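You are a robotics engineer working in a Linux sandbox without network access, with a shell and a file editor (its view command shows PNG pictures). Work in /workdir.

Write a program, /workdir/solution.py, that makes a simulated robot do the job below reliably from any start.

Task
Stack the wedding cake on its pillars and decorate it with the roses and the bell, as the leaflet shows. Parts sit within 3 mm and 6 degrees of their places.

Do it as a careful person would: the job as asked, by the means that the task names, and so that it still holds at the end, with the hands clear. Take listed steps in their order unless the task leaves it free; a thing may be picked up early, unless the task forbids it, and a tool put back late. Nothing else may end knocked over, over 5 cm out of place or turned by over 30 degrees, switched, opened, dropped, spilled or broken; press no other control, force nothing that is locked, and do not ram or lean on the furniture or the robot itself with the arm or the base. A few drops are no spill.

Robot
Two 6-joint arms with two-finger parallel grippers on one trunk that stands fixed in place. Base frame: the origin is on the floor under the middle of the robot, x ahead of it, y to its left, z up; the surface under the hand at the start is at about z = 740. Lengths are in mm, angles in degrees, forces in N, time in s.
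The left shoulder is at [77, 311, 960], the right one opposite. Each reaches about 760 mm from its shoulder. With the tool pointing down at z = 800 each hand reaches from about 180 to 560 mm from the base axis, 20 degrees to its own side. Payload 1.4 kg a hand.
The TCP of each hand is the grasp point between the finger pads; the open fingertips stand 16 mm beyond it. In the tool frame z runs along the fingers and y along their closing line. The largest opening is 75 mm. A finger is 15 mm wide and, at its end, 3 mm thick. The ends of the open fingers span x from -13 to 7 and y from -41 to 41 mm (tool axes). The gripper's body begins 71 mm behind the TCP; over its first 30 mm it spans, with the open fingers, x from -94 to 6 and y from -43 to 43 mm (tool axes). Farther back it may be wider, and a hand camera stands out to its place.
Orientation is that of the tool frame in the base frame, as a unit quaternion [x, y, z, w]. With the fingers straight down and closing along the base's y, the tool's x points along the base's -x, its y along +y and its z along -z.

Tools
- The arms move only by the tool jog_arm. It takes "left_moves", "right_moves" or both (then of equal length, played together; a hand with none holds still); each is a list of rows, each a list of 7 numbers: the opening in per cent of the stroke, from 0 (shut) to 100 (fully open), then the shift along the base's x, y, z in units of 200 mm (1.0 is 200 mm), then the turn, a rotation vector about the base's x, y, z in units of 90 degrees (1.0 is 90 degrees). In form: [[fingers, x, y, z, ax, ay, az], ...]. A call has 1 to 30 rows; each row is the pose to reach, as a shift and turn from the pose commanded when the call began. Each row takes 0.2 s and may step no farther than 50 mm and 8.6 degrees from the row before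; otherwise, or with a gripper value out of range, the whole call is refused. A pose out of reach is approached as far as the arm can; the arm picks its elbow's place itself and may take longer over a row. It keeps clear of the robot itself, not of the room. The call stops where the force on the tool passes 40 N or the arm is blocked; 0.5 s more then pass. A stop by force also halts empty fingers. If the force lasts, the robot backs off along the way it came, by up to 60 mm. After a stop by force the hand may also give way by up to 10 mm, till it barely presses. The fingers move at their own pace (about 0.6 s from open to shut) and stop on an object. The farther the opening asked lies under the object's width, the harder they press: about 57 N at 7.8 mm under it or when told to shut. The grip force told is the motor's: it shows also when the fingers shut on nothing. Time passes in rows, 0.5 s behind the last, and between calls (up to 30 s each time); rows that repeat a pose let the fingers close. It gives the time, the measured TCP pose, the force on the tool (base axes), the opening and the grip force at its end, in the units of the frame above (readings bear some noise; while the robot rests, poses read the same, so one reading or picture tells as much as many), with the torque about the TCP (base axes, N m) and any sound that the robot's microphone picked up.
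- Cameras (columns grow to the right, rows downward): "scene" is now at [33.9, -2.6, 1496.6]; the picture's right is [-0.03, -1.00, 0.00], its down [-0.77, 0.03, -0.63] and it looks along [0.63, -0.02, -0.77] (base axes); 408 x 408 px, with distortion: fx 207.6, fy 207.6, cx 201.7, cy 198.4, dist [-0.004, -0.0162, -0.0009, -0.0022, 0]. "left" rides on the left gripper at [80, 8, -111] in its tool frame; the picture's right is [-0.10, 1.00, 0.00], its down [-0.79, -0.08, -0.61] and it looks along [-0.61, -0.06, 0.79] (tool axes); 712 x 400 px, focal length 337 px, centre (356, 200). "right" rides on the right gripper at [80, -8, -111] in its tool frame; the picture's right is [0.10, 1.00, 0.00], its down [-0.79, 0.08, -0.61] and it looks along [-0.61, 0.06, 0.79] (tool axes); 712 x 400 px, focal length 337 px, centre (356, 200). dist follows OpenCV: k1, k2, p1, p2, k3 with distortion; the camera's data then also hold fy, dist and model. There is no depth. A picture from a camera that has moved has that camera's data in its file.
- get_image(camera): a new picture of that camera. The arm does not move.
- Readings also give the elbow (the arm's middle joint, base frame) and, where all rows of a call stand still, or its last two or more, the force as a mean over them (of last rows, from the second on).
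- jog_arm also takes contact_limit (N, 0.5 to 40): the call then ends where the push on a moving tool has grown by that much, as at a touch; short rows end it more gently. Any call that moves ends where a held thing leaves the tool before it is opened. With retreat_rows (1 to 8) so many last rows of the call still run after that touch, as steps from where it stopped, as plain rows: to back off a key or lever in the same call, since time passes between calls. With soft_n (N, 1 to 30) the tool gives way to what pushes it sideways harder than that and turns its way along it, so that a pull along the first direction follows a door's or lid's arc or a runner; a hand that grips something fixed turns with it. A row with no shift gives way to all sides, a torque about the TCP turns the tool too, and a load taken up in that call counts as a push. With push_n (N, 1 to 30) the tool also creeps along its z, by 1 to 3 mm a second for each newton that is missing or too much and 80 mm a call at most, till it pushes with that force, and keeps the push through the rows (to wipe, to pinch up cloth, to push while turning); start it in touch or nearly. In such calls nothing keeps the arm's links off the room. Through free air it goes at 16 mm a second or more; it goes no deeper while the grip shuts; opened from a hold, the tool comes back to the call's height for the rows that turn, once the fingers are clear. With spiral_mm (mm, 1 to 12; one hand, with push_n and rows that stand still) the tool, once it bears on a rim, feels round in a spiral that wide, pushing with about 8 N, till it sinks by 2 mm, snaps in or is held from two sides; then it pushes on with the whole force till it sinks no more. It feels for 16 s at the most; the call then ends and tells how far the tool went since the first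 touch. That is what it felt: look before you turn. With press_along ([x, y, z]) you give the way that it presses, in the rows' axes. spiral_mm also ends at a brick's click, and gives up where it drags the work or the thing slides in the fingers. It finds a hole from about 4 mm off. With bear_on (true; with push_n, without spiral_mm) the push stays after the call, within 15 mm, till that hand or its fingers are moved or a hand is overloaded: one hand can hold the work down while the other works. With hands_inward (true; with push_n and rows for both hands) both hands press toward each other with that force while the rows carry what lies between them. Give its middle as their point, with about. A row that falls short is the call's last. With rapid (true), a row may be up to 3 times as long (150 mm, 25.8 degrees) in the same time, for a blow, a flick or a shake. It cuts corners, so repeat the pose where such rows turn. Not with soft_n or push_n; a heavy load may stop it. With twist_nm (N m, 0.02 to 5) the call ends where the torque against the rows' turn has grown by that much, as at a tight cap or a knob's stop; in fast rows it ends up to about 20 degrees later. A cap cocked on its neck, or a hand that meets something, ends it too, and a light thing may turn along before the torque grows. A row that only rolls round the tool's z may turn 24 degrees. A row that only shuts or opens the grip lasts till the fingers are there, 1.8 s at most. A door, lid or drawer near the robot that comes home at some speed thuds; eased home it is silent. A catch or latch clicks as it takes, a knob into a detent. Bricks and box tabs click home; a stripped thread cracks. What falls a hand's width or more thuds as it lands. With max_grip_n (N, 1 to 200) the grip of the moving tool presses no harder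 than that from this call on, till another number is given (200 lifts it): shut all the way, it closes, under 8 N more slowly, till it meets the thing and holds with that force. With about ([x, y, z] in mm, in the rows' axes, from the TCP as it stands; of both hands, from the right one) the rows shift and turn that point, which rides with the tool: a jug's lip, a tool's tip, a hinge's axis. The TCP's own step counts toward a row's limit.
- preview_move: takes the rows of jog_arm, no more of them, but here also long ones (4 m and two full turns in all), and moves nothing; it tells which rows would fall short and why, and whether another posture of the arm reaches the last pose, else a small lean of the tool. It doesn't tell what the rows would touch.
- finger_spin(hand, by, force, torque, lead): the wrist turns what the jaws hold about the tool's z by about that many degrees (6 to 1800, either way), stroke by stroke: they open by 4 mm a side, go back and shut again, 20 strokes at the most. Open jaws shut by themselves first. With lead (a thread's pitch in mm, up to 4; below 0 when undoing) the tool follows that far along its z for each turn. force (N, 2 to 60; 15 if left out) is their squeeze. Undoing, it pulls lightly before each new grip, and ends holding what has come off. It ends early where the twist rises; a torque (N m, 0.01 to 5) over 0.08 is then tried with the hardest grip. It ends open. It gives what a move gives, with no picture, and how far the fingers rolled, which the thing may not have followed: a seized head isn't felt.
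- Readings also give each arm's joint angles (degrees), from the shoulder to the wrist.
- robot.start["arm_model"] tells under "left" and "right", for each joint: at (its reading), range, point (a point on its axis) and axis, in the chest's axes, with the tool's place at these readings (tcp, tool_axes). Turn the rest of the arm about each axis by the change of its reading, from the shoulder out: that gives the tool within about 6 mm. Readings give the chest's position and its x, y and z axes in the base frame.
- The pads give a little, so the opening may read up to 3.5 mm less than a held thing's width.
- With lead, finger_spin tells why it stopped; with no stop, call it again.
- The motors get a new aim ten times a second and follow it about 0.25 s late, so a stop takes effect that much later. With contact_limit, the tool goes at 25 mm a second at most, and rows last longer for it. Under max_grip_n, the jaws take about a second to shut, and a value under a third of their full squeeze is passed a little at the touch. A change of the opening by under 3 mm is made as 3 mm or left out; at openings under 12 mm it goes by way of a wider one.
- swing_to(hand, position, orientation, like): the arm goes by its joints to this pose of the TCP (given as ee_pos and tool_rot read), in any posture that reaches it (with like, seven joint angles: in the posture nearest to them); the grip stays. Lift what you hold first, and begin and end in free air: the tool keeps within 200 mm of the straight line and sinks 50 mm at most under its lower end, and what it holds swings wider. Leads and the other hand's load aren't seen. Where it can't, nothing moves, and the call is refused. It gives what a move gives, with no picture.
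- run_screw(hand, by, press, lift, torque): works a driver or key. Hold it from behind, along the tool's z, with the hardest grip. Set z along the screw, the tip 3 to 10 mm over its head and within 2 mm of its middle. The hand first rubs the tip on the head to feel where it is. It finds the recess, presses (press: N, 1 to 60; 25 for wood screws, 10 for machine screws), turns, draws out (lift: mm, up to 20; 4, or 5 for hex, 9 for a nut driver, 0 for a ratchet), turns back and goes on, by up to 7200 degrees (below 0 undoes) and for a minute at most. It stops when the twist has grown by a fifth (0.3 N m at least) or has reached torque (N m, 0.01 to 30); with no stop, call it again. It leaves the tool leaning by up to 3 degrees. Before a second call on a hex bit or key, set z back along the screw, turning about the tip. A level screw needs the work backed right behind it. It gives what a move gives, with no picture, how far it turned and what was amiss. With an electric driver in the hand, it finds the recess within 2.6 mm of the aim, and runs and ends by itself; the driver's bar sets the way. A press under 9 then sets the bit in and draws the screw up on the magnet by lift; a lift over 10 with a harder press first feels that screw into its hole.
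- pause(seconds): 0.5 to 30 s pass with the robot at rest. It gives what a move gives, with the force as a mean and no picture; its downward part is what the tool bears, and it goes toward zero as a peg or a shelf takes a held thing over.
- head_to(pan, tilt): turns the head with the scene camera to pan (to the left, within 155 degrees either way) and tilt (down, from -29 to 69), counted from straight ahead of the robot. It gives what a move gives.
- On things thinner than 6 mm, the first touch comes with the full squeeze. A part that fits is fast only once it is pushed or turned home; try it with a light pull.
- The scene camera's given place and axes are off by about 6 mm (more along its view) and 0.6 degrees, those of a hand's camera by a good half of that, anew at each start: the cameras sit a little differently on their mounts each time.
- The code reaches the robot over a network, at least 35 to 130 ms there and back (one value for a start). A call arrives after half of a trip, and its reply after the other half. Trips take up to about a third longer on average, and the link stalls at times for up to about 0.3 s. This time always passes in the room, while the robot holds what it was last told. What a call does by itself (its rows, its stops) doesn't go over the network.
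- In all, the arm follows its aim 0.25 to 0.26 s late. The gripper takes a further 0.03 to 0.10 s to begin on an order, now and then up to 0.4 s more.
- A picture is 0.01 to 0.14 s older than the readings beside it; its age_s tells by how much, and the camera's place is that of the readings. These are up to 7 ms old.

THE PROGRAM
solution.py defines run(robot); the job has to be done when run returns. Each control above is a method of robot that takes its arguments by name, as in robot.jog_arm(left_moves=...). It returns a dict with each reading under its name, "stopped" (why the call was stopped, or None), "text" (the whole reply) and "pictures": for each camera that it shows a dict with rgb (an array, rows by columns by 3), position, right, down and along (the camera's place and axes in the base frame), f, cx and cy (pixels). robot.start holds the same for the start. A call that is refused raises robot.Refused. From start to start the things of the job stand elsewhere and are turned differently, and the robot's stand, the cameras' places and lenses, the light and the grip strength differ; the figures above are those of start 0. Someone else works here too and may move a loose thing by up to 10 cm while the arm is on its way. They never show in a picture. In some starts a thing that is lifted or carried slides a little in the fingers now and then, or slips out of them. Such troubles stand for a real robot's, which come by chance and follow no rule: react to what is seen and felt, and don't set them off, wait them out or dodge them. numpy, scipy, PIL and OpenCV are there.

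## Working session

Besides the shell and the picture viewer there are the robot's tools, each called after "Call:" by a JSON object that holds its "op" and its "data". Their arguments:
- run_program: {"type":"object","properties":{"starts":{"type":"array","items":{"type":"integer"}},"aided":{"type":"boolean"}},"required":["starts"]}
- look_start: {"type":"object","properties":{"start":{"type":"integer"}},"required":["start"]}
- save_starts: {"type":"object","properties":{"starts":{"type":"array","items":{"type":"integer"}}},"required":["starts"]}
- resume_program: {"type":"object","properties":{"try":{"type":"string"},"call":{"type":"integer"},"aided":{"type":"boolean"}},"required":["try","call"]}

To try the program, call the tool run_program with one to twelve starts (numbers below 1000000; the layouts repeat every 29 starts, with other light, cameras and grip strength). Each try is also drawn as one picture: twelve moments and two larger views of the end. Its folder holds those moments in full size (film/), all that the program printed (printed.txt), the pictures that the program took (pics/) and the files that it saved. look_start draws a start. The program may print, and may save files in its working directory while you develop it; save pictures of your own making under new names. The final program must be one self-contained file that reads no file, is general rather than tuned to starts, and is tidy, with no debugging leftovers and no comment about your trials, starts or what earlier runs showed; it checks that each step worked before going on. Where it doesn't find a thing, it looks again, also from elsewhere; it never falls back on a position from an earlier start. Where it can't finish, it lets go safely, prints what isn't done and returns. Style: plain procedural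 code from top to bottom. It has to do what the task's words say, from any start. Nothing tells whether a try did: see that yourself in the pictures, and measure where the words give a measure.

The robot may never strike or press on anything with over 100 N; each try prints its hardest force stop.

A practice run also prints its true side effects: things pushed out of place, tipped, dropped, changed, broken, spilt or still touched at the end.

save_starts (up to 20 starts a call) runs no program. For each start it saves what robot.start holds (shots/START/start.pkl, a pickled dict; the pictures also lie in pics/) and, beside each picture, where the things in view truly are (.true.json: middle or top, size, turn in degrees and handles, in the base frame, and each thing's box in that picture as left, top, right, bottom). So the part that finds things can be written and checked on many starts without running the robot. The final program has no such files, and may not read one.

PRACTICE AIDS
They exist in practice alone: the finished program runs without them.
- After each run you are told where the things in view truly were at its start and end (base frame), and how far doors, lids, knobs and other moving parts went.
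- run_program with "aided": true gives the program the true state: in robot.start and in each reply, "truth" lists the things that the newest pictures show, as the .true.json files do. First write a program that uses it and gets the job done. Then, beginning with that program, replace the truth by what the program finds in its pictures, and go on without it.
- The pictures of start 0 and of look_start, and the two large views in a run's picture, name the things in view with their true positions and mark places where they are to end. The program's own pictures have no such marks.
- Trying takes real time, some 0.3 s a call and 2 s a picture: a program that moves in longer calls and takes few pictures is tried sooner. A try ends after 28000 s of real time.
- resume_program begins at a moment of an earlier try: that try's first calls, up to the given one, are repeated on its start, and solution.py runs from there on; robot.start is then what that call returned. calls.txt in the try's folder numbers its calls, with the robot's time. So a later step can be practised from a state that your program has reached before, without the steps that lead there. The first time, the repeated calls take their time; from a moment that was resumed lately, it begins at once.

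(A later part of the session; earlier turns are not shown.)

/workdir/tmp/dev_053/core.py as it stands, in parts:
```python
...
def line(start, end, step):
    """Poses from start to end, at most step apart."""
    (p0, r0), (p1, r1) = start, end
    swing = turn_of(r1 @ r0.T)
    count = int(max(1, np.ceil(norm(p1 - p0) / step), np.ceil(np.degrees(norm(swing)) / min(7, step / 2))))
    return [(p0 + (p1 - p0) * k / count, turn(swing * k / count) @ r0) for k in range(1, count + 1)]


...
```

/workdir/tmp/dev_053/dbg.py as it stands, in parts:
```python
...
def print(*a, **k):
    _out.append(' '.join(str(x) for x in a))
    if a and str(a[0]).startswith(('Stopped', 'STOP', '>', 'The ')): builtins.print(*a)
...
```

View /workdir/tmp/m.png

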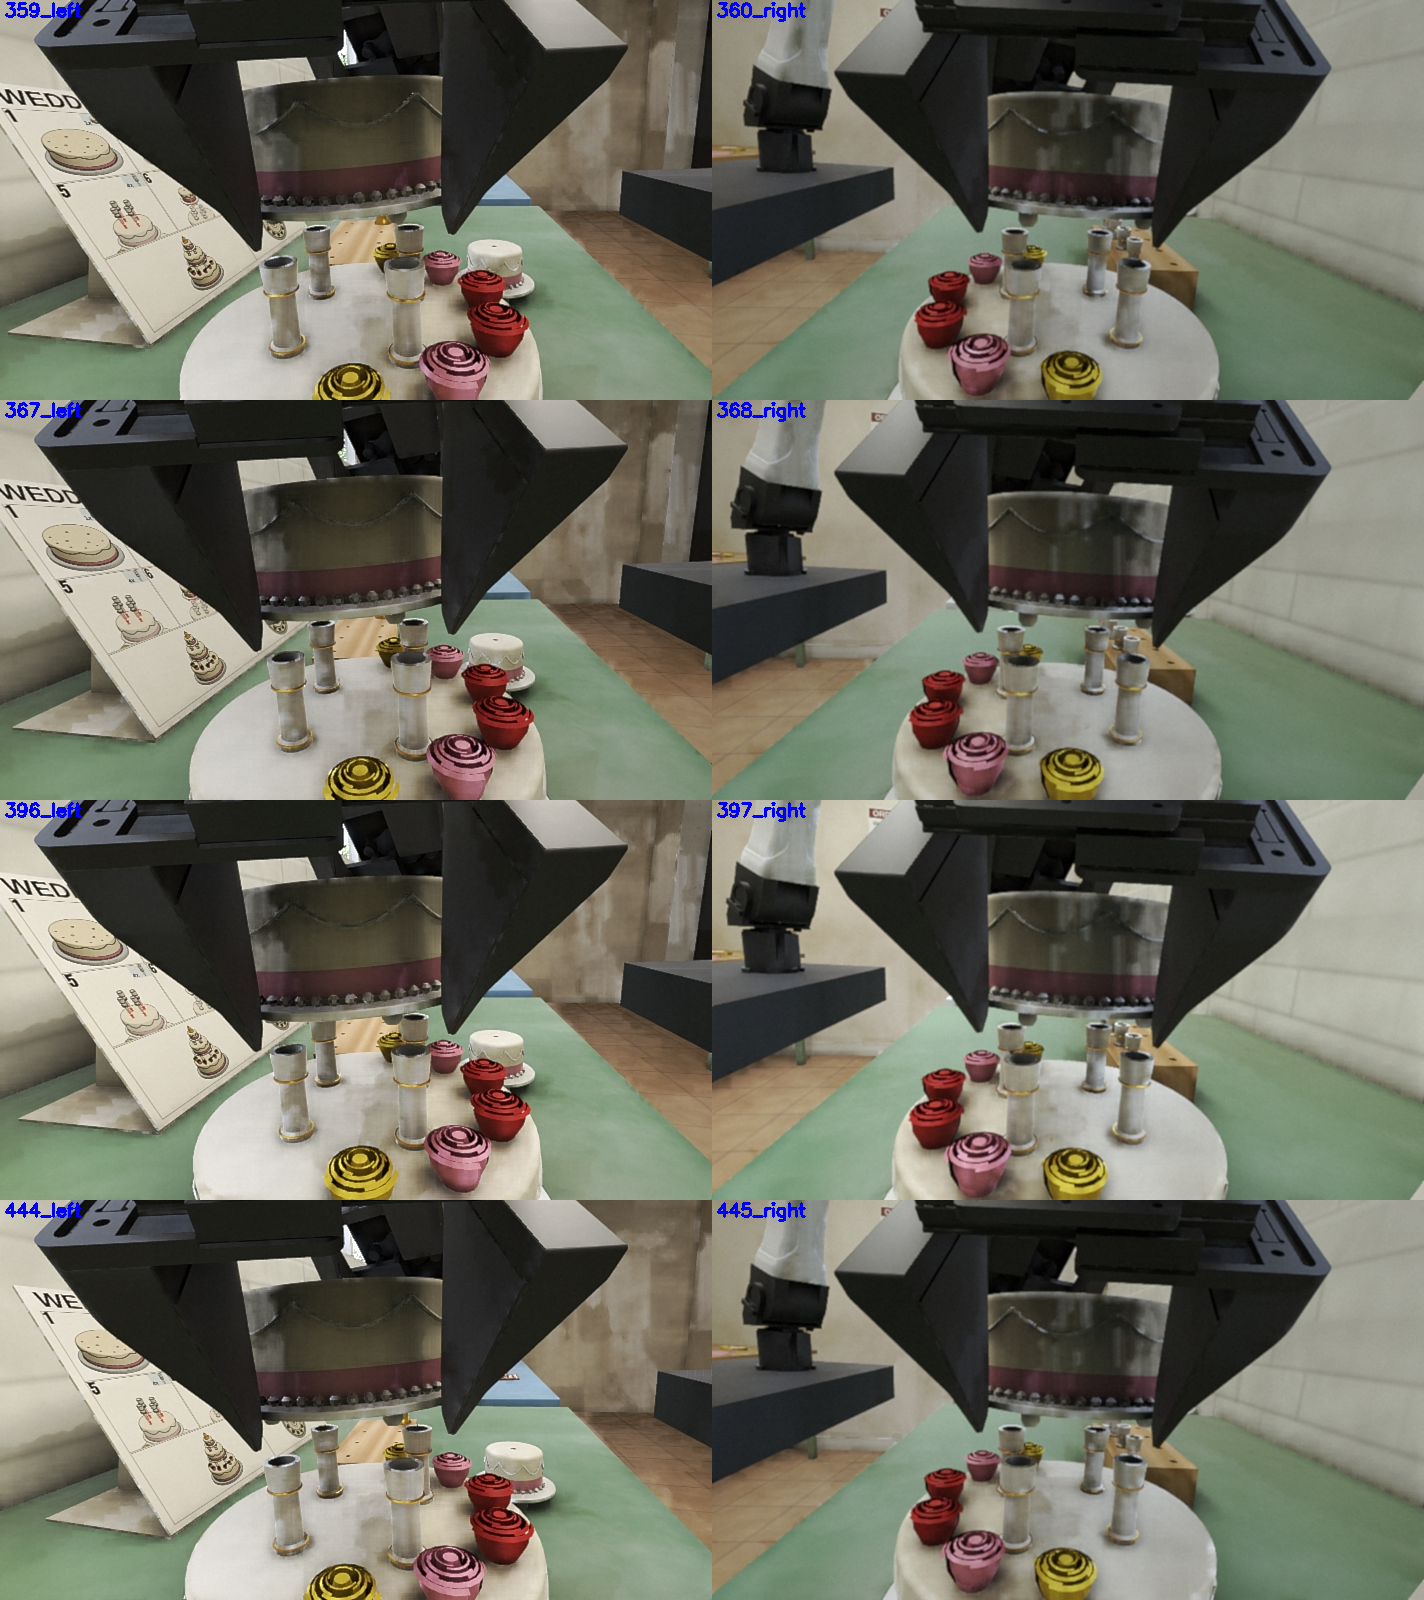

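```bash
cd /workdir; ls runs/054_start22/film; grep -h -B1 -A0 -E '^  bear' /dev/null; python3 - <<'E'
import cv2,glob,numpy as np,re
F=sorted(glob.glob('runs/054_start22/film/*.png'))
T=[]
for f in (F[7],F[9],F[10]):
    im=cv2.imread(f)[165:255,290:380]
    t=cv2.resize(im,None,fx=6,fy=6,interpolation=cv2.INTER_CUBIC)
    for y in range(0,540,30): cv2.line(t,(0,y),(12,y),(0,0,255),1)
    cv2.putText(t,f.split('/')[-1],(20,20),0,.7,(255,0,0),2); T.append(t)
cv2.imwrite('tmp/m.png',np.hstack(T))
num=lambda s:[float(x) for x in re.findall(r'-?\d+\.?\d*',s)]
for f in sorted(glob.glob('runs/05[023]*/dbg.txt')):
    L=open(f).read().split('\n')
    try: a=next(i for i,l in enumerate(L) if l.startswith('hover')); b=next(i for i,l in enumerate(L) if l.startswith('middle on'))
    except StopIteration: continue
    out=[]
    for i in range(a,b):
        if L[i].startswith('  rings') and L[i+1].startswith('  rings') and L[i+2].startswith('  bear'):
            out.append('ring z %5.1f %5.1f -> stroke end %5.1f'%(num(L[i])[3],num(L[i+1])[3],num(L[i+5])[2]))
    print(f.split('/')[1],' | '.join(out))
E
```

```text
00_0s.png
01_34s.png
02_87s.png
03_140s.png
04_205s.png
05_315s.png
06_435s.png
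07_673s.png
08_790s.png
09_892s.png
10_1102s.png
11_1242s.png
050_start34 ring z  -0.8   0.9 -> stroke end   0.6
050_start36 ring z   0.0  -1.7 -> stroke end   0.5
050_start37 ring z  -1.2  -0.4 -> stroke end  -0.1
050_start44 ring z  -0.3  -0.3 -> stroke end   0.6
050_start45 ring z  -0.2  -0.8 -> stroke end   1.3
050_start48 ring z  -1.6  -0.2 -> stroke end   0.8
052_start58 ring z  -1.4   0.3 -> stroke end  -0.0
052_start59 ring z  -0.7  -2.0 -> stroke end   0.2
052_start61 ring z  -0.4  -0.5 -> stroke end  -0.1
052_start62 ring z  -2.2  -0.4 -> stroke end  -0.6
052_start64 ring z  -3.5   1.8 -> stroke end   0.1
052_start68 ring z   0.0  -1.8 -> stroke end   0.3
052_start69 ring z  -1.7  -2.6 -> stroke end   2.8
052_start70 ring z  -1.4  -0.3 -> stroke end   0.2
052_start71 ring z  -1.2  -2.0 -> stroke end   1.9
052_start75 ring z  -1.2   0.1 -> stroke end  -0.6
052_start76 ring z  -2.9  -0.3 -> stroke end   0.1
053_start105 ring z  -2.4   0.5 -> stroke end   1.1
053_start60 ring z  -2.9   0.3 -> stroke end   1.1
053_start63 ring z  -1.0   0.2 -> stroke end   0.8
053_start65 ring z   0.5  -2.7 -> stroke end   0.4
053_start66 ring z  -1.4  -1.7 -> stroke end   0.8
053_start67 ring z  -3.0   0.5 -> stroke end   0.3
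053_start72 ring z  -1.4  -0.1 -> stroke end   1.3
053_start73 ring z  -0.4   1.9 -> stroke end   0.7
053_start74 ring z  -0.4  -1.0 -> stroke end  -0.1
053_start77 ring z  -0.8   1.7 -> stroke end   0.5
053_start89 ring z  -1.6   2.4 -> stroke end   1.2
053_start97 ring z  -0.7  -2.0 -> stroke end   1.0
```

View /workdir/tmp/m.png

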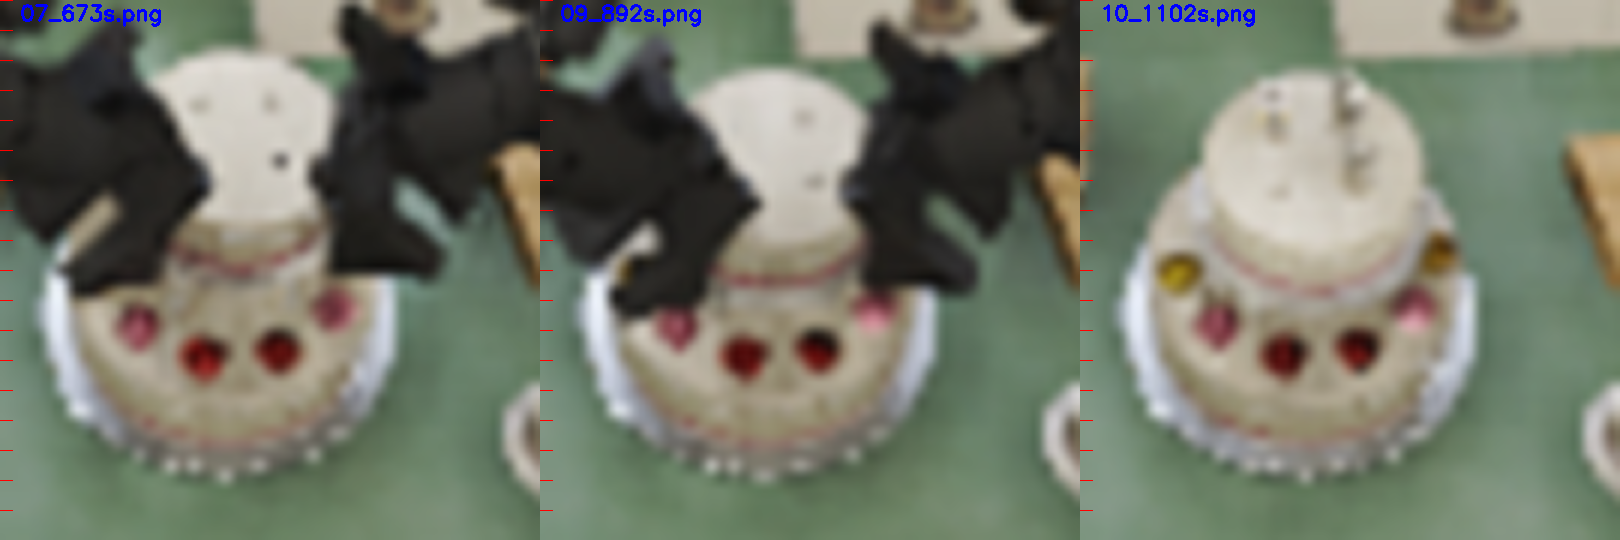

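```bash
cd /workdir && cmp solution.py runs/054_start20/solution.py && echo "identical to the tested file" && wc -l solution.py && python3 -c "import ast;ast.parse(open('solution.py').read());print('parses')" && grep -nE "truth|open\(|pickle|imwrite|imread|\.save\(|np\.load|json" solution.py; echo "--- prints"; grep -n "print(" solution.py; echo "--- last runs"; ls -d runs/054* ; for d in runs/054*; do echo "$d: $(wc -c < $d/printed.txt) bytes printed"; done
```

```text
identical to the tested file
1506 solution.py
parses
--- prints
1261:        print("The middle tier is set down again, as %s." % reason)
1501:        print("Stopped, as %s. Not done: %s." % (reason, ", ".join(to_do)))
1506:            print("The %s hand was not withdrawn, as %s." % (arm["side"], reason))
--- last runs
runs/054_start1000
runs/054_start20
runs/054_start2024
runs/054_start21
runs/054_start22
runs/054_start23
runs/054_start24
runs/054_start25
runs/054_start26
runs/054_start27
runs/054_start28
runs/054_start31337
runs/054_start1000: 0 bytes printed
runs/054_start20: 0 bytes printed
runs/054_start2024: 0 bytes printed
runs/054_start21: 0 bytes printed
runs/054_start22: 0 bytes printed
runs/054_start23: 0 bytes printed
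runs/054_start24: 0 bytes printed
runs/054_start25: 0 bytes printed
runs/054_start26: 0 bytes printed
runs/054_start27: 0 bytes printed
runs/054_start28: 0 bytes printed
runs/054_start31337: 0 bytes printed
```

```bash
cd /workdir && sed -n 1195,1290p solution.py; echo ......; sed -n 1465,1506p solution.py
```

```text
    return off


def plan_cradle(arms, start, goal, swing):
    """The hands' headings, and the turn of the tier, that take it from start to goal with most room."""
    posts, angles, best = posts_of(arms[0]["world"], "middle"), np.arange(10, 131, 4), (-np.inf,)

    def rooms(arm, centre, turned, stops):
        free = [min(room(arm, *cradle(centre + up * UP, heading, gap), 75, posts) for up, gap in stops)
                for heading in turned - arm["sign"] * angles]
        return np.minimum(np.minimum(free, 10), np.where(np.isinf(np.roll(free, 1) + np.roll(free, -1)), 3, 10))

    taking = [rooms(arm, start, 0, [(0, 10), (goal[2] - start[2] + 35, 0)]) for arm in arms]
    for turned in (swing + 45) % 90 - 45 + np.array([0, -90, 90]):
        left, right = np.minimum(taking, [rooms(arm, goal, turned, [(0, 12), (35, 0), (70, 14)]) for arm in arms])
        askew = np.abs(180 - angles[:, None] - angles)
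        scores = np.where(askew < 50, np.minimum(left[:, None], right) - askew / 8 - 6 * (abs(turned) > 45), -np.inf)
        if scores.max() > best[0]:
            i, j = np.unravel_index(scores.argmax(), scores.shape)
            best = (scores.max(), np.array([-angles[i], angles[j]], float), turned, min(left[i], right[j]))
    if best[0] == -np.inf or best[3] < -3:
        raise Failed("the hands have no room to take the middle tier")
    return best[1:3]


def seat_middle(arms, hold, bottom):
    """Lower the feet of the middle tier, held over the tall pillars, into their cups. Returns whether they went in."""
    headings = hold["headings"]
    for shift in ([0, 0, 0], [0, 0, 0], [3, 0, 0], [-3, 0, 0], [0, 3, 0], [0, -3, 0]):
        seen = [dict(bottom), dict(bottom)]
        found = [tier for arm, tier in zip(arms, seen) if find_pillars(look(arm), tier, [12, 12, 4, 8])]
        if not found or not hold["has plate"]:
            return False
        goal = np.array([tier["top"] for tier in (found[0], found[-1])]) + CRADLE_SEAT + shift
        swing = np.mean([tier["yaw"] for tier in found]) - bottom["yaw"]
        for height, step in ((26, 2), (21, 1), (17, 1)):
            bear(arms, hold, step, 0.7, centres=goal + height * UP, headings=headings + swing)
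        if bear(arms, hold, 1.2, centres=goal + 3 * UP)[2] < 4.5:
            bear(arms, hold, 1.5, centres=goal - UP)
            return True
        bear(arms, hold, 3, centres=goal + 32 * UP)
    return False


def carry_middle(arms, centres, headings, turned, bottom):
    """Lift the middle tier, which each hand has seen at one of centres, and set it on the tall pillars.

    If they don't take it, it goes back to where it stood. Returns whether it is on the pillars.
    """
    over = np.array([bottom["top"] + CRADLE_SEAT + 32 * UP] * 2)
    raised = np.c_[centres[:, :2], over[:, 2]]
    hold = {"centres": centres + 130 * UP, "headings": headings, "gap": 12,
            "squeeze": 0, "weight": 0, "bias": np.zeros(6)}
    bear(arms, hold, 15, 0.8, centres=centres + 14 * UP, gap=10)
    stacked = False
    try:
        bear(arms, hold, 3, centres=centres)
        bear(arms, hold, 3, gap=0)
        bear(arms, hold, squeeze=SQUEEZE)
        if hold["has plate"]:
            bear(arms, hold, 3, 0.8, centres=centres + 15 * UP, weight=MIDDLE_WEIGHT)
        if hold["has plate"]:
            bear(arms, hold, 6, 0.8, centres=raised)
            bear(arms, hold, 6, 0.8, centres=over, headings=headings + turned)
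            stacked = seat_middle(arms, hold, bottom)
    except Failed as reason:
        print("The middle tier is set down again, as %s." % reason)
    if hold["weight"] and not stacked:
        if norm(hold["centres"] - centres) > 30:
            bear(arms, hold, 3, centres=np.c_[hold["centres"][:, :2], over[:, 2]])
            bear(arms, hold, 6, 0.8, centres=raised, headings=headings)
            bear(arms, hold, 6, 0.8, centres=centres + 12 * UP)
        bear(arms, hold, 1.5, centres=centres)
    bear(arms, hold, weight=0)
    bear(arms, hold, squeeze=0)
    bear(arms, hold, 3, gap=12)
    bear(arms, hold, 10, centres=hold["centres"] + 71 * UP, gap=14)
    return stacked


def stack_middle(left, right):
    """Set the middle tier on the tall pillars, with both hands at the rim of its plate."""
    arms, world = [left, right], left["world"]
    bottom, middle = world["tiers"]["bottom"], world["tiers"]["middle"]
    for _ in range(3):
        find_tier(left, middle)
        seen = [dict(middle)]
        park(left)
        find_tier(right, middle)
        seen.append(dict(middle))
        swing = bottom["yaw"] - middle["yaw"]
        headings, turned = plan_cradle(arms, middle["top"] - 55 * UP, bottom["top"] + CRADLE_SEAT, swing)
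        for k in (1, 0):
            travel(arms[k], *cradle(seen[k]["top"] + 75 * UP, headings[k], 12))
        there = all(len(find_holes(look(arm), tier, 12)) >= 3 for arm, tier in zip(arms, seen))
        centres = np.array([tier["top"] for tier in seen]) - 55 * UP
......
    else:
        raise Failed("the cake was not found")
    world["head error"] = fitted[0][:2] - places["bottom"]
    for name, place in places.items():
        world["tiers"][name] = new_tier(name, place + world["head error"], fitted[1] if name == "bottom" else 0)


def set_pillars(arm, helper, name, tier):
    """Plant four pillars, the farthest first."""
    for k in sorted(range(4), key=lambda k: -norm(hole_of(tier, k) - arm["points"][0])):
        decorate(arm, helper, name, tier, k)
    park(arm)


def run(robot):
    """Do the leaflet's steps in their order."""
    world = {"tiers": {}, "stock": {"left": [], "right": []}, "racks": {"left": [], "right": []}}
    left, right, tiers = new_arm(robot, "left", world), new_arm(robot, "right", world), world["tiers"]
    to_do = ["tall pillars", "roses", "middle tier", "short pillars", "top tier", "bell"]
    try:
        prepare(robot, world, left, right)
        set_pillars(left, right, "tall pillar", tiers["bottom"])
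        to_do.remove("tall pillars")
        for k, name in enumerate(ROSE_ORDER, 4):
            decorate(right, left, name, tiers["bottom"], k)
        park(right)
        to_do.remove("roses")
        stack_middle(left, right)
        to_do.remove("middle tier")
        set_pillars(left, right, "short pillar", tiers["middle"])
        to_do.remove("short pillars")
        stack_top(right)
        to_do.remove("top tier")
        decorate(right, left, "bell", tiers["top"], 0)
        to_do.remove("bell")
    except (Failed, robot.Refused) as reason:
        print("Stopped, as %s. Not done: %s." % (reason, ", ".join(to_do)))
    for arm in (right, left):
        try:
            park(arm)
        except (Failed, robot.Refused) as reason:
            print("The %s hand was not withdrawn, as %s." % (arm["side"], reason))
```

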